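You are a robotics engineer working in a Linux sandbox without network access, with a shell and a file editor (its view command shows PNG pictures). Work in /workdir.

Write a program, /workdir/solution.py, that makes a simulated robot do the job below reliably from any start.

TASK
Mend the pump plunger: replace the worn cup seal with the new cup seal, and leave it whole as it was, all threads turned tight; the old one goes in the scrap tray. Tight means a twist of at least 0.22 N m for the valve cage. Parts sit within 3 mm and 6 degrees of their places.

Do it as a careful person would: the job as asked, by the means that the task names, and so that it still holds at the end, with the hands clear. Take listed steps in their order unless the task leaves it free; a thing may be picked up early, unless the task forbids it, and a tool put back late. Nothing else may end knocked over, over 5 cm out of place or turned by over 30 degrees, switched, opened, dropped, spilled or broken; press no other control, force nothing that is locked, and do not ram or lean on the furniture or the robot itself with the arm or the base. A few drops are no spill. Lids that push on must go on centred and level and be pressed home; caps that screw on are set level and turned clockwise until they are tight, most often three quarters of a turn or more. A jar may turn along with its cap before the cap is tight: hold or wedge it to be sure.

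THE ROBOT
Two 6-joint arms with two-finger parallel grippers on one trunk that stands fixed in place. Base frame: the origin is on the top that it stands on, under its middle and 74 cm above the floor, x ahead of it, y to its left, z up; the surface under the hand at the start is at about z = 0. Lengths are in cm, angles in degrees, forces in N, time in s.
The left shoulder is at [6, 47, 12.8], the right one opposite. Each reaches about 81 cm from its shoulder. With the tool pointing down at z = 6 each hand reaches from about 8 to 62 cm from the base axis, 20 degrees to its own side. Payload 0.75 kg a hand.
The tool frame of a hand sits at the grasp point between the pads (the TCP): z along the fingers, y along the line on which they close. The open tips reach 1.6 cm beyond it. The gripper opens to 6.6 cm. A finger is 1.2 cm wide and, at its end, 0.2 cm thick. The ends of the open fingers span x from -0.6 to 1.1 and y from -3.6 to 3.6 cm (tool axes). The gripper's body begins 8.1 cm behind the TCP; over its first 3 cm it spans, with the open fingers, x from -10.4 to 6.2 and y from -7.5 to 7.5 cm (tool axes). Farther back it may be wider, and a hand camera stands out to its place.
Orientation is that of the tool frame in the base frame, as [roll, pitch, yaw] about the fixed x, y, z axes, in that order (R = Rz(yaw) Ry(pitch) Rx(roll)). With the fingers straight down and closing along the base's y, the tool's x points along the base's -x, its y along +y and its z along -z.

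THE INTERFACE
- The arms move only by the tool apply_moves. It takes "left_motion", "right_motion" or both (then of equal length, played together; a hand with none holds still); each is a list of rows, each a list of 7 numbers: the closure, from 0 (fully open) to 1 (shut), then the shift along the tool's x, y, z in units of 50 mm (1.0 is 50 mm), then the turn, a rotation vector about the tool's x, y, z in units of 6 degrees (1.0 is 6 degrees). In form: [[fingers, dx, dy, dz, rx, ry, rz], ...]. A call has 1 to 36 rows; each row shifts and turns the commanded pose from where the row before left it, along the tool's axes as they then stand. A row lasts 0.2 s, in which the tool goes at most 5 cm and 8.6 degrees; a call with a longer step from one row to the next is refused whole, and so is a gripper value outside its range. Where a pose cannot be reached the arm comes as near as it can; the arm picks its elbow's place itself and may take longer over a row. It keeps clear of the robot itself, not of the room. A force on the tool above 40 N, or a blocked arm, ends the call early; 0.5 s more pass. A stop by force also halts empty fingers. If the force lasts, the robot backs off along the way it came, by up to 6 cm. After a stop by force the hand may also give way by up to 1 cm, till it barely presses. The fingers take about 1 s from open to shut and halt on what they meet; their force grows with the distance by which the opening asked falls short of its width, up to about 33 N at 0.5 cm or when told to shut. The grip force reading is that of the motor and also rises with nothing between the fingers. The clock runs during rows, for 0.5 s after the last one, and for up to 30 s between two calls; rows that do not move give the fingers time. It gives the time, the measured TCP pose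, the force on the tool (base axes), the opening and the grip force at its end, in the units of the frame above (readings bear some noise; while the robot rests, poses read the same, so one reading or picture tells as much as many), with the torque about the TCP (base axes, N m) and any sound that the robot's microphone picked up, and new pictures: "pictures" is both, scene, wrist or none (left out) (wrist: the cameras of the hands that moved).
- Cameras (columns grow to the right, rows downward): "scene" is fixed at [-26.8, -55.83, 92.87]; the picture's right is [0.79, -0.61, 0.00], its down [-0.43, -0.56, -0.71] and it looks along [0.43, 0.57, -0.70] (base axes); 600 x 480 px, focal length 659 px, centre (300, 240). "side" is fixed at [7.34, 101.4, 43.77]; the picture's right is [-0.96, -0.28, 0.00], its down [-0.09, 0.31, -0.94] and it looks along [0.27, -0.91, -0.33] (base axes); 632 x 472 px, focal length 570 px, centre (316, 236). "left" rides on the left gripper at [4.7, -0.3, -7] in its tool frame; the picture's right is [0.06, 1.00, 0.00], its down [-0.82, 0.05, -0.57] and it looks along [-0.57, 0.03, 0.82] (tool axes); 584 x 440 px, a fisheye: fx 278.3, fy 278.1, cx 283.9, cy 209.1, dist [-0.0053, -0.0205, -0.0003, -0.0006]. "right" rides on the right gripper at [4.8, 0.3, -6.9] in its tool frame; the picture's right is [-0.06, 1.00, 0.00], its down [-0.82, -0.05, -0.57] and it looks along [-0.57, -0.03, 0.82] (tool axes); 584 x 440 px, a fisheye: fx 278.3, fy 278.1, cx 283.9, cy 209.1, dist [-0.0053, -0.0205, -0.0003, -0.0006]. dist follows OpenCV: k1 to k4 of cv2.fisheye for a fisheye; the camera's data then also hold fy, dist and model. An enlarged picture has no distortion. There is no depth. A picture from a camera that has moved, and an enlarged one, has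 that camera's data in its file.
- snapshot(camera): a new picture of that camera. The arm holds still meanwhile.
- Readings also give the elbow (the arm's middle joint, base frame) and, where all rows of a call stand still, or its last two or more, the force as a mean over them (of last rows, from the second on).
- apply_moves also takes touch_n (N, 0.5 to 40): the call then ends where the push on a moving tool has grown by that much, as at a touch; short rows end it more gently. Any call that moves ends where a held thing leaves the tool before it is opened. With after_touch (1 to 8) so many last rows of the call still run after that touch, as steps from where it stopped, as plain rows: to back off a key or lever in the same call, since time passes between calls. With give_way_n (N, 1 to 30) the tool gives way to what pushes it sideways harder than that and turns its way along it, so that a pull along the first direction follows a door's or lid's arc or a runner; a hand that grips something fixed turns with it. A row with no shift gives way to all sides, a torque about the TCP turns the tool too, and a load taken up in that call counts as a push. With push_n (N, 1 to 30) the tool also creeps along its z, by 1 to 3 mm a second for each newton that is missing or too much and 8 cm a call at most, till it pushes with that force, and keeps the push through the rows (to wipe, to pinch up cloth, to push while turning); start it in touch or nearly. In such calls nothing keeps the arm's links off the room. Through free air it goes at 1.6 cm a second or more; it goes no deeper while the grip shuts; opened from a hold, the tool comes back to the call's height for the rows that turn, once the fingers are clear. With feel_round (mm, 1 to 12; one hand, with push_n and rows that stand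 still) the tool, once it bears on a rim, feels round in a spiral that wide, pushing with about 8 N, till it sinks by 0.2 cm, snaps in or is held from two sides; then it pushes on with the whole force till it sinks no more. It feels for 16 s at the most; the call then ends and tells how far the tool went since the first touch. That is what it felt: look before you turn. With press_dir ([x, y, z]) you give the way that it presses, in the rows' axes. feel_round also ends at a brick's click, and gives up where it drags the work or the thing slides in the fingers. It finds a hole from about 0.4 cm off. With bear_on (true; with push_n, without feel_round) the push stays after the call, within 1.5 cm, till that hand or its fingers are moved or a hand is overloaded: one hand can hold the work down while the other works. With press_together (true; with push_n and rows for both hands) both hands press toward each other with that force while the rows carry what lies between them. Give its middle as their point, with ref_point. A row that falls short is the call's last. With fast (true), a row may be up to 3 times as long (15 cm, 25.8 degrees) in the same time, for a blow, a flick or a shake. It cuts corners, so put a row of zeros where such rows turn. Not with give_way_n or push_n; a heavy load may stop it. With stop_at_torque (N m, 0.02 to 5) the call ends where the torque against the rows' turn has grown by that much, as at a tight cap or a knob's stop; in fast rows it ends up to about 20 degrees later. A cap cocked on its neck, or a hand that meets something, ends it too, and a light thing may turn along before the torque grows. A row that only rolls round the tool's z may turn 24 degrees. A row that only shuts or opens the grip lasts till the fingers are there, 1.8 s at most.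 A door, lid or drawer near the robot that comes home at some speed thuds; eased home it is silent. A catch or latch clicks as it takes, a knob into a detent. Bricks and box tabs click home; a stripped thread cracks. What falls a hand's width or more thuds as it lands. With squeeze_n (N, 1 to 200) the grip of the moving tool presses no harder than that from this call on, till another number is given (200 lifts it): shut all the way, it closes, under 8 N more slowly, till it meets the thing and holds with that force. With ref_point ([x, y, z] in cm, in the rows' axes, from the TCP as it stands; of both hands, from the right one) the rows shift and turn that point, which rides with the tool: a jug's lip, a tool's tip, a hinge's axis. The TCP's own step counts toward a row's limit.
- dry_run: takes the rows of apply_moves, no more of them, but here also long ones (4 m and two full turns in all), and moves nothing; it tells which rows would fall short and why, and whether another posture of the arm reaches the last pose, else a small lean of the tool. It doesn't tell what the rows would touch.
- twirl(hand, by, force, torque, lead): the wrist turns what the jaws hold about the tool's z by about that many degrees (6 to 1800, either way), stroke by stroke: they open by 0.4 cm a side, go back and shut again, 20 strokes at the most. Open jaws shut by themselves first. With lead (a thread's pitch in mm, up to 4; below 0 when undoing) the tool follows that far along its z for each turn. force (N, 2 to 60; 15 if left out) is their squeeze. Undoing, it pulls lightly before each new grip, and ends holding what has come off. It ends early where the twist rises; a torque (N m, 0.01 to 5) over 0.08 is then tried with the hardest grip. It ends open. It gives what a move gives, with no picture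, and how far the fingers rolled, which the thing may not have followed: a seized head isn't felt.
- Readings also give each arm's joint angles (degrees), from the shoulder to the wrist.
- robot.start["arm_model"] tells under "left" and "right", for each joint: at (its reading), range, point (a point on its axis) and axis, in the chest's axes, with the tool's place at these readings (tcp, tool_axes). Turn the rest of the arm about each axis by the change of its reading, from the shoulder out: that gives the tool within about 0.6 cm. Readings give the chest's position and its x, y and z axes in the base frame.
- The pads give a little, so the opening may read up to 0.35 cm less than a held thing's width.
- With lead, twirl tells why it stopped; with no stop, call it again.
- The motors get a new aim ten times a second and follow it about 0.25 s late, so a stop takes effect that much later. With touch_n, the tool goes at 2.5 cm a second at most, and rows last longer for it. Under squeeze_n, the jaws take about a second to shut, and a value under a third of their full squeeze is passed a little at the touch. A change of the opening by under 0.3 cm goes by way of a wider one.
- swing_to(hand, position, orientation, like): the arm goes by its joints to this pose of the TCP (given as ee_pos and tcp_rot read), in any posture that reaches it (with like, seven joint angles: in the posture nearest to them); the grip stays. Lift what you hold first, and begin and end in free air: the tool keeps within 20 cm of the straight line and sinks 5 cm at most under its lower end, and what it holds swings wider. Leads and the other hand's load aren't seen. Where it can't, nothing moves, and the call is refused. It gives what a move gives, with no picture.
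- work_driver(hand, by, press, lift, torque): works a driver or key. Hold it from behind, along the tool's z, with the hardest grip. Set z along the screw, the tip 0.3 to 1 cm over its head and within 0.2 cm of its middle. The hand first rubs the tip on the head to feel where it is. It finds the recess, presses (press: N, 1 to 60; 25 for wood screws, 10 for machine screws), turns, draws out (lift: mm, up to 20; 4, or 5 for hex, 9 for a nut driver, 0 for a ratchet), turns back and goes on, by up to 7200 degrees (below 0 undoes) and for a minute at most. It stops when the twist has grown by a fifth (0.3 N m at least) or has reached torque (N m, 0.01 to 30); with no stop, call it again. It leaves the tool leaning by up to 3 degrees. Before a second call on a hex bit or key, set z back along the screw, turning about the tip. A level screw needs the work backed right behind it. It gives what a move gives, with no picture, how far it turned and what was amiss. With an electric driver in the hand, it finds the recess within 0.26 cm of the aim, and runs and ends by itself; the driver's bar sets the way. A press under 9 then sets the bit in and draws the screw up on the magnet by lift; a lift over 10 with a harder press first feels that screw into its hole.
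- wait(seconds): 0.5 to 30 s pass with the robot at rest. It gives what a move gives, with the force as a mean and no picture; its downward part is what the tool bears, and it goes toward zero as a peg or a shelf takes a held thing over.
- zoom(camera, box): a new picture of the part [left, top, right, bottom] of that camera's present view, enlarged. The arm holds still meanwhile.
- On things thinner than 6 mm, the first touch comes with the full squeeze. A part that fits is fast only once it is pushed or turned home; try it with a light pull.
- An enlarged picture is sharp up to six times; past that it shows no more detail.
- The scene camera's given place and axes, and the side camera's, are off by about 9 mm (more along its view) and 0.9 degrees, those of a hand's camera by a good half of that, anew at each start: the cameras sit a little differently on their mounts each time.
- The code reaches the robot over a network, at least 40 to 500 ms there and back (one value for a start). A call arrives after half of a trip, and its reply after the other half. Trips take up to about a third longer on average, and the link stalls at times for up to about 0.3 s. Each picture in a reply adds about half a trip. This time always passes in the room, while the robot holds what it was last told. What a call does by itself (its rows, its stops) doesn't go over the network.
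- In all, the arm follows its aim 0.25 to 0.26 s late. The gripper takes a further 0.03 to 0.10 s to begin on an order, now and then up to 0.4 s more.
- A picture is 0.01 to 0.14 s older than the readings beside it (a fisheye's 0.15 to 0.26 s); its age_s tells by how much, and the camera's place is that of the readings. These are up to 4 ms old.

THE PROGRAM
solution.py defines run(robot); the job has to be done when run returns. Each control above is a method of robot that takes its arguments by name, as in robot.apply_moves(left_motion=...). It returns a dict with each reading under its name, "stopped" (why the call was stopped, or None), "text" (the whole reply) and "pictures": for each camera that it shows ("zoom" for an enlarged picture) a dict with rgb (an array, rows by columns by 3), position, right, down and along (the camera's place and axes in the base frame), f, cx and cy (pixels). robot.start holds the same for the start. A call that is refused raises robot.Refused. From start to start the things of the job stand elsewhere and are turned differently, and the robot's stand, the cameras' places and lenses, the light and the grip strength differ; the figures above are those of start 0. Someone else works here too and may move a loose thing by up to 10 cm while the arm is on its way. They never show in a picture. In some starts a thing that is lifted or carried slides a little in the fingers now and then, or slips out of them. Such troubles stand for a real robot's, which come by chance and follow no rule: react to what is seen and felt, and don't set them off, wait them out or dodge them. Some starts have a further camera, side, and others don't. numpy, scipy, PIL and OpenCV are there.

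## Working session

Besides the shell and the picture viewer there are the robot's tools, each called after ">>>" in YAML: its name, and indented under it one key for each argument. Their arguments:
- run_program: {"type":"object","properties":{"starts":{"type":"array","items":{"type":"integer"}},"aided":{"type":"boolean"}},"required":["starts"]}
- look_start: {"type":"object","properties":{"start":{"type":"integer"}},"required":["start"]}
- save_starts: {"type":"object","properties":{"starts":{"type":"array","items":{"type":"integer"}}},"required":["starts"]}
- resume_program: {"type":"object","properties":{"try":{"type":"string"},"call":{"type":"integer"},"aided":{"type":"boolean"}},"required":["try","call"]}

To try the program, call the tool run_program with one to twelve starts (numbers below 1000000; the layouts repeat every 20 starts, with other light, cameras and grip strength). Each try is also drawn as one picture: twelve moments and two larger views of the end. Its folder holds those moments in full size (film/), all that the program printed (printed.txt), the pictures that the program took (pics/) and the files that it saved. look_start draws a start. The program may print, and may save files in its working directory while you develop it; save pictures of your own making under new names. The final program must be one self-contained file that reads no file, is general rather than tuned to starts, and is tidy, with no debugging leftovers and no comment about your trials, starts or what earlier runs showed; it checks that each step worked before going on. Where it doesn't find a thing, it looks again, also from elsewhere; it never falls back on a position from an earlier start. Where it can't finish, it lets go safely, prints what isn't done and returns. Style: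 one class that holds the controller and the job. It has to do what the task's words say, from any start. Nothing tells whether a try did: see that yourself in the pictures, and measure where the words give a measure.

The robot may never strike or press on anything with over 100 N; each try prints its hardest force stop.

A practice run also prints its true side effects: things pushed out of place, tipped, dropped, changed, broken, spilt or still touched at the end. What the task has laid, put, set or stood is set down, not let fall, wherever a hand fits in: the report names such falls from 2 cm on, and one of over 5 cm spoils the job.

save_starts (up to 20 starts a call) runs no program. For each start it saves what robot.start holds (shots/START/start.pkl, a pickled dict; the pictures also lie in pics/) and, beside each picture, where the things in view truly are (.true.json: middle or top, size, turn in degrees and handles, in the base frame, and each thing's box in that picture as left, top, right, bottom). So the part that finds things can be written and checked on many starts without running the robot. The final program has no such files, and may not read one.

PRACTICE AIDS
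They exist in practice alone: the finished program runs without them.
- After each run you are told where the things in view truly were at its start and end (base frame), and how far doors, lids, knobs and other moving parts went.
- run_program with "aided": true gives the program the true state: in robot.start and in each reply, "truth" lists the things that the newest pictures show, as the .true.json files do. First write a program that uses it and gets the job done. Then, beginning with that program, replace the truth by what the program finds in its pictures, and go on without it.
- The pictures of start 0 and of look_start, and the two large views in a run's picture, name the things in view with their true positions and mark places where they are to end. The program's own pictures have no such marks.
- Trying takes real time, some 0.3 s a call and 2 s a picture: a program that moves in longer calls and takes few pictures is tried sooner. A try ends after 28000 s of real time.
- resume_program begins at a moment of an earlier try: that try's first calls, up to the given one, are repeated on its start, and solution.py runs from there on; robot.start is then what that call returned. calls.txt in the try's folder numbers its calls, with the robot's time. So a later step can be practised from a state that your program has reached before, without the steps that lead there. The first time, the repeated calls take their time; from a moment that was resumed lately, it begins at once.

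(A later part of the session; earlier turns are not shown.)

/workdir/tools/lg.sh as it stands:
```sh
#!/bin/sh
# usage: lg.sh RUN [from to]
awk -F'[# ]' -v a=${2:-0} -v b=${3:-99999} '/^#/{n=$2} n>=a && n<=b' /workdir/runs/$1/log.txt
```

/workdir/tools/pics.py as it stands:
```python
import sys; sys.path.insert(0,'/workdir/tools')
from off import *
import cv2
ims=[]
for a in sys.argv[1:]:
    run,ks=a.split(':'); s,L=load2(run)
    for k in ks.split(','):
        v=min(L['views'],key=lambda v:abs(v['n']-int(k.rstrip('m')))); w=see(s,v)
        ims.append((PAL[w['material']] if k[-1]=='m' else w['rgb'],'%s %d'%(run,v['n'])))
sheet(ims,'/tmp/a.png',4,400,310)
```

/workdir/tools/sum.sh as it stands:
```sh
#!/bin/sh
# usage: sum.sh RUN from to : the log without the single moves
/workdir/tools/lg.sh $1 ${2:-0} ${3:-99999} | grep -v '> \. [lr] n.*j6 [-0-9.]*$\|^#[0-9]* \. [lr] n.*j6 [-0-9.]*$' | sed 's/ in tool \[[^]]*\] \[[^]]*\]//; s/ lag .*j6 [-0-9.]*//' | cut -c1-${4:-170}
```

>>> run_program:
  starts: [3,5,9,2,6,7,11,13,16,18]
  aided: true

```text
start 3: the program ran to its end; ended at 727 s after 442 calls; force stops 0; side effects: none; picture: runs/017_start3/film.png
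truly, at the start (base frame, cm): cup seal middle [21.5, 25.5, 0.7], turned 168.0 degrees; seal spacer middle [30.5, 5.0, 5.5], turned -90.0 degrees; cup seal middle [30.5, 5.0, 7.5], turned -90.0 degrees; pressure ring middle [30.5, 5.0, 8.2], turned -90.0 degrees; valve cage middle [30.5, 5.0, 12.7], turned -90.0 degrees; worn cup seal middle [30.5, 5.0, 4.5], turned -90.0 degrees; scrap top [25.8, -19.2, 0.4], turned -84.0 degrees; pump plunger leaflet middle [58.9, 25.6, 13.3], turned -110.0 degrees; scrap tray middle [25.8, -19.2, 1.4], turned -84.0 degrees
truly, at the end (base frame, cm): cup seal middle [30.6, 5.0, 4.5], turned 143.0 degrees; seal spacer middle [30.5, 5.0, 5.5], turned -89.0 degrees; cup seal middle [30.5, 5.0, 7.5], turned 74.0 degrees; pressure ring middle [30.5, 5.0, 8.2], turned -120.0 degrees; valve cage middle [30.5, 5.0, 12.7], turned 119.0 degrees; worn cup seal middle [25.5, -19.0, 1.1], turned 112.0 degrees; scrap top [25.6, -18.7, 0.4], turned -84.0 degrees; scrap tray middle [25.6, -18.7, 1.4], turned -84.0 degrees
The pressure ring slipped out of the fingers.
The sound seal slipped out of the fingers.
The worn seal slipped out of the fingers.
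The new seal slipped out of the fingers.
The plunger is whole and tight with its new seal; the worn one lies in the scrap tray.

start 5: the program ran to its end; ended at 1031 s after 525 calls; force stops 0; side effects: none; picture: runs/017_start5/film.png
truly, at the start (base frame, cm): cup seal middle [41.6, -3.8, 0.7], turned 123.0 degrees; seal spacer middle [30.5, -5.0, 5.5], turned -90.0 degrees; cup seal middle [30.5, -5.0, 7.5], turned -90.0 degrees; pressure ring middle [30.5, -5.0, 8.2], turned -90.0 degrees; valve cage middle [30.5, -5.0, 12.7], turned -90.0 degrees; worn cup seal middle [30.5, -5.0, 4.5], turned -90.0 degrees; scrap top [40.6, -22.3, 0.4], turned -51.0 degrees; scrap tray middle [40.6, -22.3, 1.4], turned -51.0 degrees; pump plunger leaflet middle [56.2, 29.1, 13.3], turned -109.0 degrees
truly, at the end (base frame, cm): cup seal middle [30.4, -5.0, 4.5], turned 137.0 degrees; seal spacer middle [30.4, -5.0, 5.5], turned -93.0 degrees; cup seal middle [30.4, -5.0, 7.5], turned 2.0 degrees; pressure ring middle [30.4, -5.0, 8.2], turned -78.0 degrees; valve cage middle [30.5, -5.0, 12.7], turned -83.0 degrees; worn cup seal middle [40.6, -22.6, 1.1], turned -106.0 degrees; scrap top [40.9, -22.6, 0.4], turned -50.0 degrees; scrap tray middle [40.9, -22.6, 1.4], turned -50.0 degrees; pump plunger leaflet middle [56.2, 29.1, 13.3], turned -109.0 degrees
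The sound seal slipped out of the fingers.
The worn seal slipped out of the fingers.
The pressure ring slipped out of the fingers.
The valve cage slipped out of the fingers.
The valve cage slipped out of the fingers.
The plunger is whole and tight with its new seal; the worn one lies in the scrap tray.

start 9: the program ran to its end; ended at 1177 s after 707 calls; force stops 1, the hardest at 43 N; side effects: none; picture: runs/017_start9/film.png
truly, at the start (base frame, cm): cup seal middle [13.2, 10.3, 0.7], turned 6.0 degrees; seal spacer middle [20.5, 0.0, 5.5], turned -90.0 degrees; cup seal middle [20.5, 0.0, 7.5], turned -90.0 degrees; pressure ring middle [20.5, 0.0, 8.2], turned -90.0 degrees; valve cage middle [20.5, 0.0, 12.7], turned -90.0 degrees; worn cup seal middle [20.5, 0.0, 4.5], turned -90.0 degrees; scrap top [11.5, -20.2, 0.4], turned -97.0 degrees; pump plunger leaflet middle [40.8, 33.5, 13.3], turned -93.0 degrees; scrap tray middle [11.5, -20.2, 1.4], turned -97.0 degrees; pump cylinder middle [58.0, -36.0, 3.4], turned -82.0 degrees
truly, at the end (base frame, cm): cup seal middle [20.5, -0.1, 4.5], turned 13.0 degrees; seal spacer middle [20.6, 0.0, 5.5], turned 30.0 degrees; cup seal middle [21.6, 11.5, 0.7], turned -83.0 degrees; pressure ring middle [38.5, -0.2, 1.0], turned -63.0 degrees; valve cage middle [17.7, 19.4, 3.6], turned 142.0 degrees; worn cup seal middle [11.6, -20.3, 1.1], turned -132.0 degrees; scrap top [11.5, -20.1, 0.4], turned -97.0 degrees; pump plunger leaflet middle [51.0, 34.9, 7.6], turned -110.0 degrees; scrap tray middle [11.5, -20.1, 1.4], turned -97.0 degrees
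The spacer slipped out of the fingers.
The spacer slipped out of the fingers.
The spacer slipped out of the fingers.
The plunger is not mended. Stopped while moving the sound seal to the stem: too many attempts failed.

start 2: the program ran to its end; ended at 1257 s after 634 calls; force stops 0; side effects: none; picture: runs/017_start2/film.png
truly, at the start (base frame, cm): cup seal middle [9.8, 11.2, 0.7], turned -51.0 degrees; seal spacer middle [25.5, 5.0, 5.5], turned -90.0 degrees; cup seal middle [25.5, 5.0, 7.5], turned -90.0 degrees; pressure ring middle [25.5, 5.0, 8.2], turned -90.0 degrees; valve cage middle [25.5, 5.0, 12.7], turned -90.0 degrees; worn cup seal middle [25.5, 5.0, 4.5], turned -90.0 degrees; scrap top [16.4, -19.7, 0.4], turned -85.0 degrees; scrap tray middle [16.4, -19.7, 1.4], turned -85.0 degrees; pump plunger leaflet middle [55.4, 32.1, 13.3], turned -84.0 degrees
truly, at the end (base frame, cm): cup seal middle [25.4, 5.0, 4.5], turned -37.0 degrees; seal spacer middle [25.4, 5.0, 5.5], turned 134.0 degrees; cup seal middle [25.4, 5.0, 7.5], turned -66.0 degrees; pressure ring middle [25.5, 4.9, 8.2], turned 150.0 degrees; valve cage middle [25.5, 5.0, 12.7], turned -171.0 degrees; worn cup seal middle [16.4, -19.7, 1.1], turned -171.0 degrees; scrap top [16.4, -19.7, 0.4], turned -85.0 degrees; scrap tray middle [16.4, -19.7, 1.4], turned -85.0 degrees; pump plunger leaflet middle [55.4, 32.1, 13.3], turned -84.0 degrees
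The valve cage slipped out of the fingers.
The pressure ring slipped out of the fingers.
The sound seal slipped out of the fingers.
The spacer slipped out of the fingers.
The sound seal slipped out of the fingers.
The pressure ring slipped out of the fingers.
The plunger is whole and tight with its new seal; the worn one lies in the scrap tray.

start 6: the program ran to its end; ended at 732 s after 502 calls; force stops 0; side effects: pp worn was dropped, not set down; picture: runs/017_start6/film.png
truly, at the start (base frame, cm): cup seal middle [16.3, 20.0, 0.7], turned 112.0 degrees; seal spacer middle [15.5, -5.0, 5.5], turned -90.0 degrees; cup seal middle [15.5, -5.0, 7.5], turned -90.0 degrees; pressure ring middle [15.5, -5.0, 8.2], turned -90.0 degrees; valve cage middle [15.5, -5.0, 12.7], turned -90.0 degrees; worn cup seal middle [15.5, -5.0, 4.5], turned -90.0 degrees; scrap top [6.1, -25.0, 0.4], turned -75.0 degrees; pump cylinder middle [53.0, -41.0, 3.4], turned -82.0 degrees; pump plunger leaflet middle [47.8, 20.1, 13.3], turned -102.0 degrees; scrap tray middle [6.1, -25.0, 1.4], turned -75.0 degrees
truly, at the end (base frame, cm): cup seal middle [15.4, -5.0, 4.5], turned 103.0 degrees; seal spacer middle [15.5, -5.0, 5.5], turned 127.0 degrees; cup seal middle [15.5, -5.0, 7.5], turned -89.0 degrees; pressure ring middle [15.5, -5.0, 8.2], turned -102.0 degrees; valve cage middle [15.5, -5.0, 12.7], turned 151.0 degrees; worn cup seal middle [6.3, -25.1, 1.1], turned 79.0 degrees; scrap top [6.4, -25.2, 0.4], turned -74.0 degrees; scrap tray middle [6.4, -25.2, 1.4], turned -74.0 degrees; pump plunger leaflet middle [47.8, 20.1, 13.3], turned -102.0 degrees; pump cylinder middle [53.0, -41.0, 3.4], turned -82.0 degrees
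The worn seal slipped out of the fingers.
The spacer slipped out of the fingers.
The plunger is whole and tight with its new seal; the worn one lies in the scrap tray.

start 7: the program ran to its end; ended at 515 s after 372 calls; force stops 0; side effects: pp worn on the floor; pp worn was dropped, not set down; picture: runs/017_start7/film.png
truly, at the start (base frame, cm): cup seal middle [16.2, 26.1, 0.7], turned 25.0 degrees; seal spacer middle [30.5, 10.0, 5.5], turned -90.0 degrees; cup seal middle [30.5, 10.0, 7.5], turned -90.0 degrees; pressure ring middle [30.5, 10.0, 8.2], turned -90.0 degrees; valve cage middle [30.5, 10.0, 12.7], turned -90.0 degrees; worn cup seal middle [30.5, 10.0, 4.5], turned -90.0 degrees; scrap top [42.1, -9.1, 0.4], turned -92.0 degrees; pump plunger leaflet middle [62.2, 37.2, 13.3], turned -87.0 degrees
truly, at the end (base frame, cm): cup seal middle [16.2, 26.1, 0.7], turned 25.0 degrees; seal spacer middle [44.9, 7.8, 1.3], turned -77.0 degrees; cup seal middle [40.0, 21.8, 0.7], turned -70.0 degrees; pressure ring middle [14.9, 14.5, 1.0], turned -108.0 degrees; valve cage middle [27.0, 25.6, 3.6], turned -135.0 degrees; worn cup seal middle [17.7, 46.4, -71.4], turned -95.0 degrees; scrap top [42.1, -9.1, 0.4], turned -92.0 degrees
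The valve cage slipped out of the fingers.
The spacer slipped out of the fingers.
The worn seal slipped out of the fingers.
The plunger is not mended. Stopped while moving the worn seal to the tray: no worn seal is to be seen.

start 11: the program ran to its end; ended at 1417 s after 516 calls; force stops 0; side effects: pp scrap tipped; picture: runs/017_start11/film.png
truly, at the start (base frame, cm): cup seal middle [18.1, 11.7, 0.7], turned -177.0 degrees; seal spacer middle [20.5, -5.0, 5.5], turned -90.0 degrees; cup seal middle [20.5, -5.0, 7.5], turned -90.0 degrees; pressure ring middle [20.5, -5.0, 8.2], turned -90.0 degrees; valve cage middle [20.5, -5.0, 12.7], turned -90.0 degrees; worn cup seal middle [20.5, -5.0, 4.5], turned -90.0 degrees; scrap top [27.2, -23.2, 0.4], turned -101.0 degrees; scrap tray middle [27.2, -23.2, 1.4], turned -101.0 degrees; pump plunger leaflet middle [43.0, 20.3, 13.3], turned -94.0 degrees
truly, at the end (base frame, cm): cup seal middle [18.1, 11.7, 0.7], turned -177.0 degrees; seal spacer middle [20.5, -5.0, 5.5], turned -90.0 degrees; cup seal middle [20.5, -5.0, 7.5], turned -90.0 degrees; pressure ring middle [27.9, -8.3, 3.8], turned -99.0 degrees; valve cage middle [13.7, -19.6, 3.6], turned 127.0 degrees; worn cup seal middle [20.5, -5.0, 4.5], turned -90.0 degrees; scrap top [31.6, -11.6, 2.4], turned -75.0 degrees; pump plunger leaflet middle [43.0, 20.3, 13.3], turned -94.0 degrees; scrap tray middle [31.6, -11.6, 1.4], turned -75.0 degrees
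The valve cage slipped out of the fingers.
The pressure ring slipped out of the fingers.
The plunger is not mended. Stopped while moving the pressure ring to the table: too many attempts failed.

start 13: the program ran to its end; ended at 1200 s after 213 calls; force stops 0; side effects: none; picture: runs/017_start13/film.png
truly, at the start (base frame, cm): cup seal middle [10.0, 17.3, 0.7], turned 78.0 degrees; seal spacer middle [30.5, -5.0, 5.5], turned -90.0 degrees; cup seal middle [30.5, -5.0, 7.5], turned -90.0 degrees; pressure ring middle [30.5, -5.0, 8.2], turned -90.0 degrees; valve cage middle [30.5, -5.0, 12.7], turned -90.0 degrees; worn cup seal middle [30.5, -5.0, 4.5], turned -90.0 degrees; scrap top [42.8, -13.4, 0.4], turned -120.0 degrees; scrap tray middle [42.8, -13.4, 1.4], turned -120.0 degrees; pump plunger leaflet middle [59.9, 29.8, 13.3], turned -92.0 degrees
truly, at the end (base frame, cm): cup seal middle [10.0, 17.3, 0.7], turned 78.0 degrees; seal spacer middle [30.5, -5.0, 5.5], turned -90.0 degrees; cup seal middle [30.5, -5.0, 7.5], turned -90.0 degrees; pressure ring middle [30.5, -5.0, 8.2], turned -90.0 degrees; valve cage middle [-6.4, -28.6, 1.9], turned -151.0 degrees; worn cup seal middle [30.5, -5.0, 4.5], turned -90.0 degrees; scrap top [42.8, -13.4, 0.4], turned -120.0 degrees; scrap tray middle [42.8, -13.4, 1.4], turned -120.0 degrees
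The valve cage slipped out of the fingers.
The plunger is not mended. Stopped while moving the valve cage to the table: no room for a hand at the valve cage is to be seen.

start 16: the program ran to its end; ended at 1366 s after 928 calls; force stops 0; side effects: none; picture: runs/017_start16/film.png
truly, at the start (base frame, cm): cup seal middle [16.5, 20.0, 0.7], turned -112.0 degrees; seal spacer middle [25.5, 5.0, 5.5], turned -90.0 degrees; cup seal middle [25.5, 5.0, 7.5], turned -90.0 degrees; pressure ring middle [25.5, 5.0, 8.2], turned -90.0 degrees; valve cage middle [25.5, 5.0, 12.7], turned -90.0 degrees; worn cup seal middle [25.5, 5.0, 4.5], turned -90.0 degrees; scrap top [25.8, -20.1, 0.4], turned -75.0 degrees; scrap tray middle [25.8, -20.1, 1.4], turned -75.0 degrees
truly, at the end (base frame, cm): cup seal middle [25.5, 5.1, 4.5], turned -122.0 degrees; seal spacer middle [25.4, 5.0, 5.5], turned -15.0 degrees; cup seal middle [18.1, -40.3, 2.5], turned -168.0 degrees; pressure ring middle [41.1, 6.9, 1.0], turned -73.0 degrees; valve cage middle [28.1, 20.7, 3.6], turned 160.0 degrees; worn cup seal middle [25.9, -20.8, 1.1], turned 36.0 degrees; scrap top [25.9, -20.6, 0.4], turned -75.0 degrees; scrap tray middle [25.9, -20.6, 1.4], turned -75.0 degrees; pump plunger leaflet middle [58.9, 36.0, 13.3], turned -89.0 degrees
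The worn seal slipped out of the fingers.
The new seal slipped out of the fingers.
The spacer slipped out of the fingers.
The sound seal slipped out of the fingers.
The plunger is not mended. Stopped while moving the sound seal to the stem: too many attempts failed.

start 18: the program ran to its end; ended at 675 s after 462 calls; force stops 0; side effects: none; picture: runs/017_start18/film.png
truly, at the start (base frame, cm): cup seal middle [45.8, 12.6, 0.7], turned -156.0 degrees; seal spacer middle [30.5, 10.0, 5.5], turned -90.0 degrees; cup seal middle [30.5, 10.0, 7.5], turned -90.0 degrees; pressure ring middle [30.5, 10.0, 8.2], turned -90.0 degrees; valve cage middle [30.5, 10.0, 12.7], turned -90.0 degrees; worn cup seal middle [30.5, 10.0, 4.5], turned -90.0 degrees; scrap top [22.9, -15.5, 0.4], turned -65.0 degrees
truly, at the end (base frame, cm): cup seal middle [30.4, 10.0, 4.5], turned -172.0 degrees; seal spacer middle [30.5, 10.1, 5.5], turned 147.0 degrees; cup seal middle [30.5, 10.0, 7.5], turned 173.0 degrees; pressure ring middle [30.4, 10.0, 8.2], turned -75.0 degrees; valve cage middle [30.5, 10.0, 12.7], turned 136.0 degrees; worn cup seal middle [22.8, -15.5, 1.1], turned -18.0 degrees; scrap top [22.9, -15.4, 0.4], turned -65.0 degrees; scrap tray middle [22.9, -15.4, 1.4], turned -65.0 degrees
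The pressure ring slipped out of the fingers.
The sound seal slipped out of the fingers.
The spacer slipped out of the fingers.
The worn seal slipped out of the fingers.
The plunger is whole and tight with its new seal; the worn one lies in the scrap tray.
```

```bash
cd /workdir; grep -n "STOP\|DROP\|TEXT" runs/017_start9/log.txt | cut -c1-220; tools/sum.sh 017_start9 330 460 150 | head -120
```

```text
177:#148 >> DROP spacer [1.93 0.37 13.66]
398:#317 >> DROP spacer [15.42 -0.65 7.14]
428:#340 >> . l n36 t563 [30.52 4.58 18.1 ] tilt [-35.7 -3.3] lag [24.7 19.32 -6.89] F [-15.7, 17.7, -5.0] Mz -0.15 op 2.27 0.0 j6 51.9 STOP stopped in row 9 (left hand): the held thing left the tool; the comman
457:#361 >> . l n29 t601 [44.96 13.82 26.63] tilt [-27.5 -34.4] lag [12.44 9.6 -21.83] F [5.1, -2.0, -4.1] Mz 0.35 op 3.86 33.3 j6 -36.7 STOP stopped in row 22 (left hand): the force on the tool passed its limit
#338 > FIT spacer [29.13 0.51 3.4 ] tilt 177 score 0.74 share 0.77/36 | err [-0.08 -0.03 -0.4 ] true tilt 179
#339 > SET_DOWN left
#339 >> SETTING left
#339 >> = setting [57.44 26.2 2.84]
#340 >> . l n36 t563 [30.52 4.58 18.1 ] tilt [-35.7 -3.3] STOP stopped in row 9 (left hand): the held thing left the tool; the comman
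#340 > RELEASE left
#341 > = release spacer
#341 > FIND spacer
#341 >> SEARCH spacer
#342 >>> SPOT_PART left spacer
#344 >>>> FIT spacer [28.9 0.27 2.71] tilt 179 score 0.98 share 0.98/2 | err [-0.1 0.05 0.11] true tilt 180
#344 > PICK_LOOSE spacer
#344 >> GRASP ('left', array([29.68, 0.47, 2.66]), 'lean', array([40., -1.]), 'twist 77 room 2.7')
#347 >> FIT spacer [28.92 0.16 2.52] tilt 179 score 0.69 share 0.69/7 | err [-0.07 -0.05 -0.08] true tilt 180
#347 >> GRIP_AT left spacer [29.7 0.36 2.48]
#359 > FIT spacer [28.92 0.12 3.34] tilt 179 score 0.89 share 0.89/23 | err [-0.01 -0.07 0.04] true tilt 179
#360 > SET_DOWN left
#360 >> SETTING left
#360 >> = setting [56.55 23.15 3.03]
#361 >> . l n29 t601 [44.96 13.82 26.63] tilt [-27.5 -34.4] STOP stopped in row 22 (left hand): the force on the tool passed its limit
#362 > FIT spacer [44.28 14.15 25.97] tilt 102 score 0.91 share 0.91/1 | err [0.06 0.08 0.1 ] true tilt 101
#363 > SET_DOWN left
#363 >> SETTING left
#363 >> = setting [56.56 23.19 3.17]
#366 >> FIT spacer [56.6 22.59 6.64] tilt 69 score 0.85 share 0.85/13 | err [-0.02 0.03 -0.1 ] true tilt 69
#369 >> LEAVE left [56.48 22.94 3.27]
#369 >>> RELEASE left
#370 >>> = release spacer
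#371 >>> FIT spacer NONE score 0.00 share 0.18/1 | true [64.65 24.34 2.2 ] tilt 75
#372 >>> FIND spacer
#372 >>>> SEARCH spacer
#373 >>>>> SPOT_PART left spacer
#375 >>>>>> FIT spacer [61.51 26.32 1.9 ] tilt 75 score 0.91 share 0.91/6 | err [-0.08 0. 0.04] true tilt 75
#375 > PICK_LOOSE spacer
#375 >> GRASP ('left', array([62.83, 28.39, 3.2 ]), 'lean', array([14., -14.]), 'twist 64 room 22.0')
#378 >> FIT spacer [61.68 26.26 1.65] tilt 75 score 0.84 share 0.84/7 | err [0.09 -0.06 -0.21] true tilt 75
#380 >> GRIP_AT left spacer [63. 28.34 2.94]
#383 >> = grip_at False
#383 > = pick_loose False
#383 > FIND spacer
#383 >> SEARCH spacer
#384 >>> SPOT_PART left spacer
#386 >>>> FIT spacer [61.51 26.34 1.9 ] tilt 75 score 0.89 share 0.89/82 | err [-0.07 0.02 0.04] true tilt 75
#386 > PICK_LOOSE spacer
#386 >> GRASP ('left', array([62.84, 28.42, 3.19]), 'lean', array([14., -14.]), 'twist 64 room 21.6')
#390 >> FIT spacer [61.58 26.18 1.78] tilt 78 score 0.84 share 0.84/7 | err [0.01 -0.13 -0.15] true tilt 75
#393 >> GRIP_AT left spacer [62.96 28.29 2.95]
#395 >> = grip_at False
#395 > = pick_loose False
#395 > FIND spacer
#395 >> SEARCH spacer
#396 >>> SPOT_PART left spacer
#398 >>>> FIT spacer [61.52 26.36 1.91] tilt 75 score 0.88 share 0.88/82 | err [-0.06 0.04 0.04] true tilt 75
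#398 > PICK_LOOSE spacer
#398 >> GRASP ('left', array([62.85, 28.44, 3.2 ]), 'lean', array([14., -14.]), 'twist 64 room 21.7')
#402 >> FIT spacer [61.65 26.25 1.73] tilt 75 score 0.84 share 0.84/7 | err [0.06 -0.06 -0.14] true tilt 75
#404 >> GRIP_AT left spacer [62.98 28.33 3.01]
#417 > FIT spacer [62.06 25.85 4.74] tilt 73 score 0.89 share 0.89/1 | err [0.09 -0.1 -0.18] true tilt 73
#418 > SET_DOWN left
#418 >> SETTING left
#418 >> = setting [8.97 13.86 2.9 ]
#422 >> FIT spacer [10.43 12.84 1.86] tilt 3 score 0.91 share 0.91/1 | err [-0.05 -0.13 0.05] true tilt 3
#426 >> LEAVE left [8.91 13.82 2.91]
#426 >>> RELEASE left
#427 >>> = release spacer
#428 >>> FIT spacer [9.98 12.5 0.08] tilt 0 score 0.97 share 0.97/1 | err [-0.05 -0.07 0.08] true tilt 0
#429 > PICK_LOOSE spacer
#429 >> GRASP ('left', array([10.03, 12.23, 3.08]), 'lean', array([-0., 0.]), 'twist 4 room 2.9')
#432 >> FIT spacer [9.92 12.62 0.1 ] tilt 0 score 1.00 share 1.00/1 | err [-0.11 0.05 0.09] true tilt 0
#435 >> GRIP_AT left spacer [9.97 12.34 3.1 ]
#446 > FIT spacer [10.28 12.46 2.15] tilt 2 score 0.97 share 0.97/1 | err [-0.09 -0.01 0.05] true tilt 1
#447 > SLIDE_ON left
#449 >> FIT spacer [19. 0.17 14.76] tilt 2 score 0.96 share 0.96/1 | err [-0.13 -0.03 0.06] true tilt 1
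#459 >> LEAVE left [20.11 0.05 7.45]
#459 >>> RELEASE left
#460 >>> = release spacer
```

View /workdir/runs/017_start9/film.png

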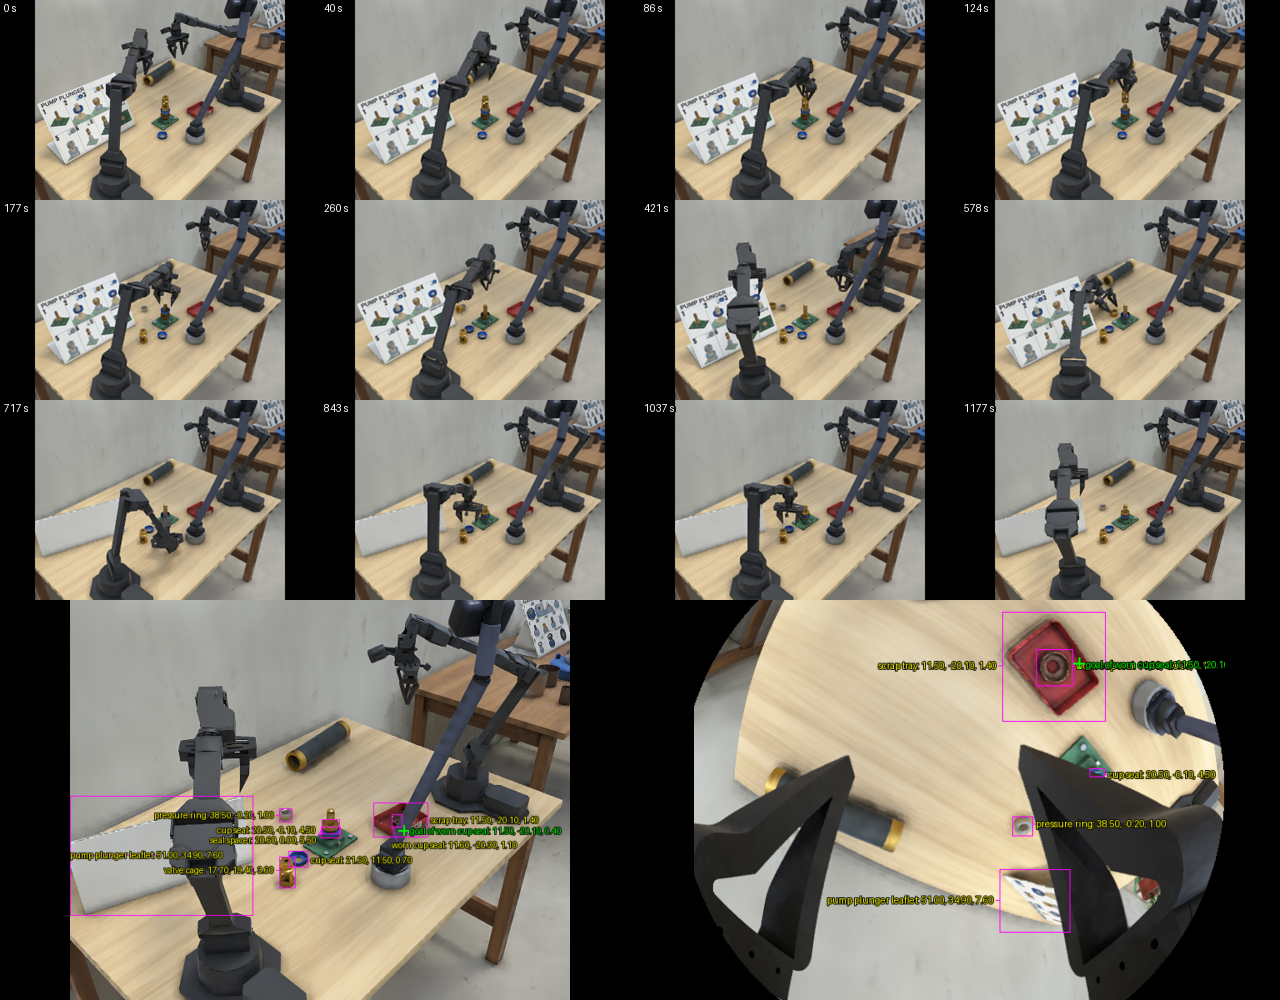

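```bash
cd /workdir; tools/sum.sh 017_start9 462 490 150 | head -30; tools/lg.sh 017_start9 463 472 | cut -c1-200; echo; grep -n "STOP\|DROP\|TEXT" runs/017_start11/log.txt | cut -c1-220 | head; tools/sum.sh 017_start11 125 200 150 | head -70
```

```text
#462 MOVE sound seal stem
#462 > PICK_LOOSE sound seal
#462 >> GRASP ('left', array([21.11, 11.68, 2.04]), 'lean', array([-0., 0.]), 'twist 14 room 1.8')
#465 >> FIT sound seal [20.96 11.87 0.07] tilt 0 score 1.00 share 1.00/1 | err [-0.07 -0.08 0.06] true tilt 0
#467 >> GRIP_AT left sound seal [21.13 11.64 2.02]
#469 >> = grip_at False
#469 > = pick_loose False
#469 > FIND sound seal
#469 >> SEARCH sound seal
#470 >>> SPOT_PART left sound seal
#472 >>>> FIT sound seal [21.02 11.91 0.19] tilt 0 score 1.00 share 1.00/1 | err [-0.01 -0.05 0.19] true tilt 0
#472 > PICK_LOOSE sound seal
#472 >> GRASP ('left', array([21.17, 11.64, 2.14]), 'lean', array([0., 0.]), 'twist 7 room 2.1')
#475 >> FIT sound seal [20.94 11.87 0.1 ] tilt 0 score 1.00 share 1.00/1 | err [-0.09 -0.08 0.09] true tilt 0
#477 >> GRIP_AT left sound seal [21.09 11.61 2.05]
#479 >> = grip_at False
#479 > = pick_loose False
#479 > FIND sound seal
#479 >> SEARCH sound seal
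#480 >>> SPOT_PART left sound seal
#482 >>>> FIT sound seal [21.03 11.92 0.16] tilt 0 score 1.00 share 1.00/1 | err [-0. -0.04 0.16] true tilt 0
#482 > PICK_LOOSE sound seal
#482 >> GRASP ('left', array([21.18, 11.65, 2.11]), 'lean', array([0., 0.]), 'twist 7 room 2.0')
#485 >> FIT sound seal [20.93 11.92 0.1 ] tilt 0 score 1.00 share 1.00/1 | err [-0.11 -0.03 0.1 ] true tilt 0
#487 >> GRIP_AT left sound seal [21.07 11.67 2.05]
#489 >> = grip_at False
#489 > = pick_loose False
#489 > FIND sound seal
#489 >> SEARCH sound seal
#490 >>> SPOT_PART left sound seal
#463 >> . l n10 t776 [20.81 11.1 5.67] tilt [2.3 -2. ] lag [0.16 0.32 -0.13] F [5.5, -13.3, -2.4] Mz -0.12 op 6.63 0.1 j6 16.9
#464 >> . l n4 t777 [21.25 11.46 5.65] tilt [1.5 -1.9] lag [0. 0.35 -1.14] F [-4.1, 5.8, -0.2] Mz 0.02 op 6.63 0.1 j6 15.8
#465 >> FIT sound seal [20.96 11.87 0.07] tilt 0 in tool [0.73 0.12 5.55] [-2. -0.] score 1.00 share 1.00/1 | err [-0.07 -0.08 0.06] true tilt 0
#466 >> . l n3 t780 [21.45 11.18 4.96] tilt [1.6 -2.2] lag [-0.04 0.38 -1.57] F [-3.0, 6.0, 2.5] Mz -0.04 op 6.63 0.0 j6 15.5
#467 >> . l n3 t782 [21.41 11.52 4.36] tilt [0.9 -0.8] lag [-0.2 0.38 -1.43] F [-4.8, 7.9, 0.4] Mz -0.01 op 6.63 0.0 j6 15.3
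#467 >> GRIP_AT left sound seal [21.13 11.64 2.02]
#468 >>> . l n5 t783 [21.17 11.06 3.17] tilt [1.1 -1.8] lag [-0.49 0.68 -1.61] F [1.3, -1.0, 6.5] Mz -0.01 op 6.63 0.0 j6 15.0
#469 >>> . l n3 t784 [21.07 11.14 5.66] tilt [1.5 -2.2] lag [0. 0.07 0.09] F [0.0, -0.6, -8.3] Mz -0.05 op 6.63 0.0 j6 15.8
#469 >> = grip_at False
#469 > = pick_loose False
#469 > FIND sound seal
#469 >> SEARCH sound seal
#470 >>> . l n10 t787 [17.85 17.39 22.89] tilt [1.2 -2.4] lag [0.58 0.01 0.08] F [2.0, -1.7, -6.8] Mz 0.05 op 6.63 0.1 j6 2.7
#470 >>> SPOT_PART left sound seal
#472 >>>> FIT sound seal [21.02 11.91 0.19] tilt 0 in tool [-5.29 0.76 22.98] [-3. -0.] score 1.00 share 1.00/1 | err [-0.01 -0.05 0.19] true tilt 0
#472 > PICK_LOOSE sound seal
#472 >> GRASP ('left', array([21.17, 11.64, 2.14]), 'lean', array([0., 0.]), 'twist 7 room 2.1')

93:#85 >> DROP valve cage [-1.89 -4.04 13.07]
159:#131 >> DROP pressure ring [7.31 -3.42 11.97]
#129 > FIT pressure ring [20.53 -5.36 13.17] tilt 1 score 0.99 share 0.99/1 | err [-0.06 -0.07 0.14] true tilt 1
#130 > SET_DOWN right
#130 >> SETTING right
#130 >> = setting [40.26 -13.7 2.8 ]
#131 >> DROP pressure ring [7.31 -3.42 11.97]
#134 > RELEASE right
#135 > = release pressure ring
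#135 > FIND pressure ring
#135 >> SEARCH pressure ring
#136 >>> SPOT_PART right pressure ring
#138 >>>> FIT pressure ring NONE score 0.43 share 0.43/82 | true [27.97 -8.57 3.83] tilt 0
#138 >>>> FIT pressure ring [28.03 -7.26 1.7 ] tilt 26 score 0.62 share 0.62/127 | err [0.12 0.88 -1.23] true tilt 0 BAD
#139 >>>> FIT pressure ring NONE score 0.30 share 0.30/22 | true [27.97 -8.57 3.83] tilt 0
#139 >>>> FIT pressure ring [32.46 7.74 2.45] tilt 75 score 0.90 share 0.90/127 | err [5.44 16.24 -1.11] true tilt 0 BAD
#139 > PICK_LOOSE pressure ring
#139 >> GRASP None
#139 >> SEARCH room for a hand at the pressure ring
#141 >>> SPOT_PART left pressure ring
#143 >>>> FIT pressure ring NONE score 0.39 share 0.39/76 | true [27.97 -8.57 3.83] tilt 0
#143 >>>> FIT pressure ring [31.8 3.58 3.77] tilt 74 score 0.81 share 0.81/127 | err [4.79 12.07 0.22] true tilt 0 BAD
#143 >>> GRASP ('right', array([31.51, 3.6 , 4.4 ]), 'lean', array([41., -0.]), 'twist 112 room 0.5')
#143 >> = search ['right', array([31.51, 3.6 , 4.4 ])]
#155 >> FIT pressure ring [31.99 4.16 2.95] tilt 76 score 0.63 share 0.63/7 | err [4.98 12.66 -0.64] true tilt 0 BAD
#155 > = pick_loose False
#155 > FIND pressure ring
#155 >> SEARCH pressure ring
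#157 >>> SPOT_PART left pressure ring
#159 >>>> FIT pressure ring NONE score 0.29 share 0.29/22 | true [27.97 -8.57 3.83] tilt 0
#159 >>>> FIT pressure ring [31.8 3.51 3.71] tilt 74 score 0.81 share 0.81/121 | err [4.78 12. 0.17] true tilt 0 BAD
#159 > PICK_LOOSE pressure ring
#159 >> GRASP ('right', array([31.81, 3.51, 4.66]), 'lean', array([-51., 0.]), 'twist -68 room 0.6')
#171 >> FIT pressure ring NONE score 0.20 share 0.20/1 | true [27.97 -8.57 3.83] tilt 0
#171 > = pick_loose False
#171 > FIND pressure ring
#171 >> SEARCH pressure ring
#173 >>> SPOT_PART left pressure ring
#175 >>>> FIT pressure ring NONE score 0.38 share 0.38/76 | true [27.97 -8.57 3.83] tilt 0
#175 >>>> FIT pressure ring [31.8 3.5 3.74] tilt 74 score 0.81 share 0.81/115 | err [4.78 12. 0.19] true tilt 0 BAD
#175 > PICK_LOOSE pressure ring
#175 >> GRASP ('right', array([31.81, 3.5 , 4.69]), 'lean', array([-51., 0.]), 'twist -68 room 0.6')
#187 >> FIT pressure ring NONE score 0.00 share 0.00/1 | true [27.97 -8.57 3.83] tilt 0
#187 > = pick_loose False
#187 > FIND pressure ring
#187 >> SEARCH pressure ring
#189 >>> SPOT_PART left pressure ring
#191 >>>> FIT pressure ring NONE score 0.38 share 0.38/82 | true [27.97 -8.57 3.83] tilt 0
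#191 >>>> FIT pressure ring [31.8 3.43 3.75] tilt 74 score 0.82 share 0.82/115 | err [4.79 11.92 0.2 ] true tilt 0 BAD
#191 > PICK_LOOSE pressure ring
#191 >> GRASP ('right', array([31.51, 3.45, 4.38]), 'lean', array([41., -0.]), 'twist 112 room 0.5')
```

View /workdir/runs/017_start11/film.png

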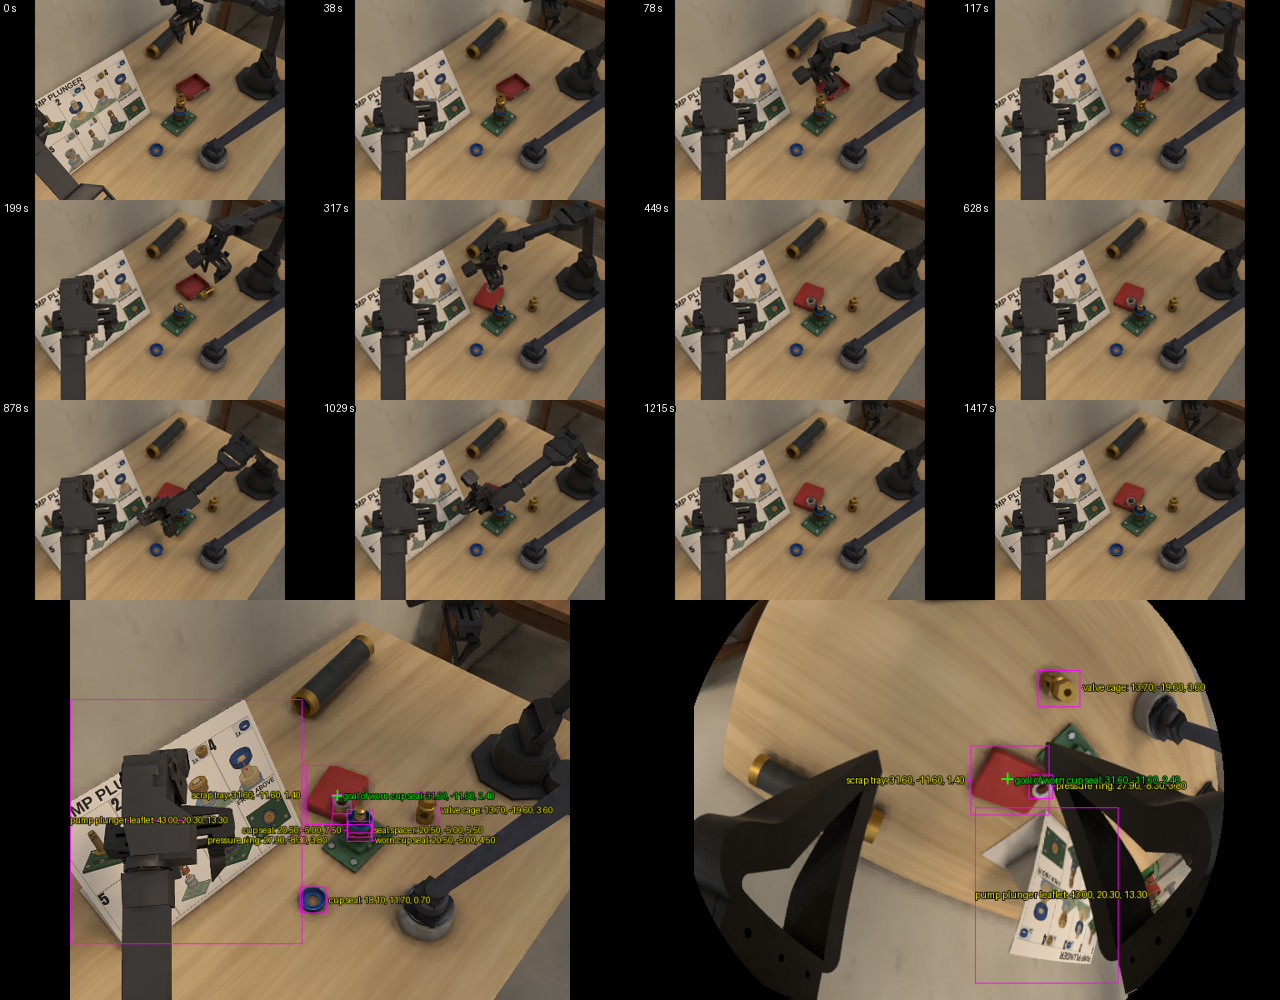

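```bash
cd /workdir; python3 tools/pics.py 017_start11:90,92,100,136,138,139,143,159; tools/sum.sh 017_start11 84 128 150 | head -50
```

```text
#84 > SET_DOWN right
#84 >> SETTING right
#84 >> = setting [14.01 -20.02 7.12]
#85 >> DROP valve cage [-1.89 -4.04 13.07]
#88 > RELEASE right
#89 > = release valve cage
#89 > FIND valve cage
#89 >> LOOK_DOWN_STEM valve cage
#91 >>> FIT valve cage NONE score 0.13 share 0.40/6 | true [20.1 -24.28 1.93] tilt 91
#91 >> = look_down_stem False
#91 >> SEARCH valve cage
#92 >>> SPOT_PART right valve cage
#94 >>>> FIT valve cage NONE score 0.19 share 0.45/69 | true [20.1 -24.28 1.93] tilt 91
#95 >>>> FIT valve cage [19.33 -27.7 1.53] tilt 91 score 0.72 share 0.72/141 | err [0.07 0.03 -0.44] true tilt 91
#95 >>>> FIT valve cage [19.29 -22.55 7.02] tilt 164 score 0.52 share 0.52/465 | err [0.15 1.71 1.67] true tilt 91 BAD
#96 >>>> FIT valve cage NONE score 0.26 share 0.44/69 | true [20.1 -24.28 1.93] tilt 91
#96 >>>> FIT valve cage NONE score 0.34 share 0.59/441 | true [20.1 -24.28 1.93] tilt 91
#97 >>>> FIT valve cage NONE score 0.24 share 0.33/69 | true [20.1 -24.28 1.93] tilt 91
#98 >>>> FIT valve cage NONE score 0.39 share 0.39/129 | true [20.1 -24.28 1.93] tilt 91
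#98 >>>> FIT valve cage NONE score 0.43 share 0.43/465 | true [20.1 -24.28 1.93] tilt 91
#98 > PICK_LOOSE valve cage
#98 >> GRASP ('right', array([20.91, -21.23, 2.28]), 'lean', array([11., 0.]), 'twist 16 room 1.4')
#101 >> FIT valve cage [19.13 -27.64 1.74] tilt 91 score 0.58 share 0.70/7 | err [-0.1 0.09 -0.28] true tilt 91
#101 >> GRIP_AT right valve cage [20.77 -21.17 2.41]
#109 > FIT valve cage [18.76 -27.64 3.08] tilt 90 score 0.67 share 0.73/42 | err [0.02 0.06 -0.18] true tilt 90
#110 > SET_DOWN right
#110 >> SETTING right
#110 >> = setting [13.59 -20.42 6.74]
#113 >> FIT valve cage [14.04 -19.76 1.35] tilt 3 score 0.60 share 0.68/42 | err [0.12 0.06 0.06] true tilt 4
#116 >> LEAVE right [13.69 -20.32 6.82]
#116 >>> RELEASE right
#117 >>> = release valve cage
#118 >>> FIT valve cage [13.86 -19.59 0.14] tilt 1 score 0.59 share 0.72/7 | err [0.19 0.07 0.06] true tilt 0
#119 MOVE pressure ring table
#119 > PICK_OFF_STEM pressure ring
#119 >> LOOK_DOWN_STEM pressure ring
#121 >>> FIT pressure ring [20.55 -5.22 7.46] tilt 0 score 0.95 share 0.95/1 | err [-0.06 -0.04 0.23] true tilt 0
#121 >> GRIP_AT right pressure ring [20.71 -4.91 10.13]
```

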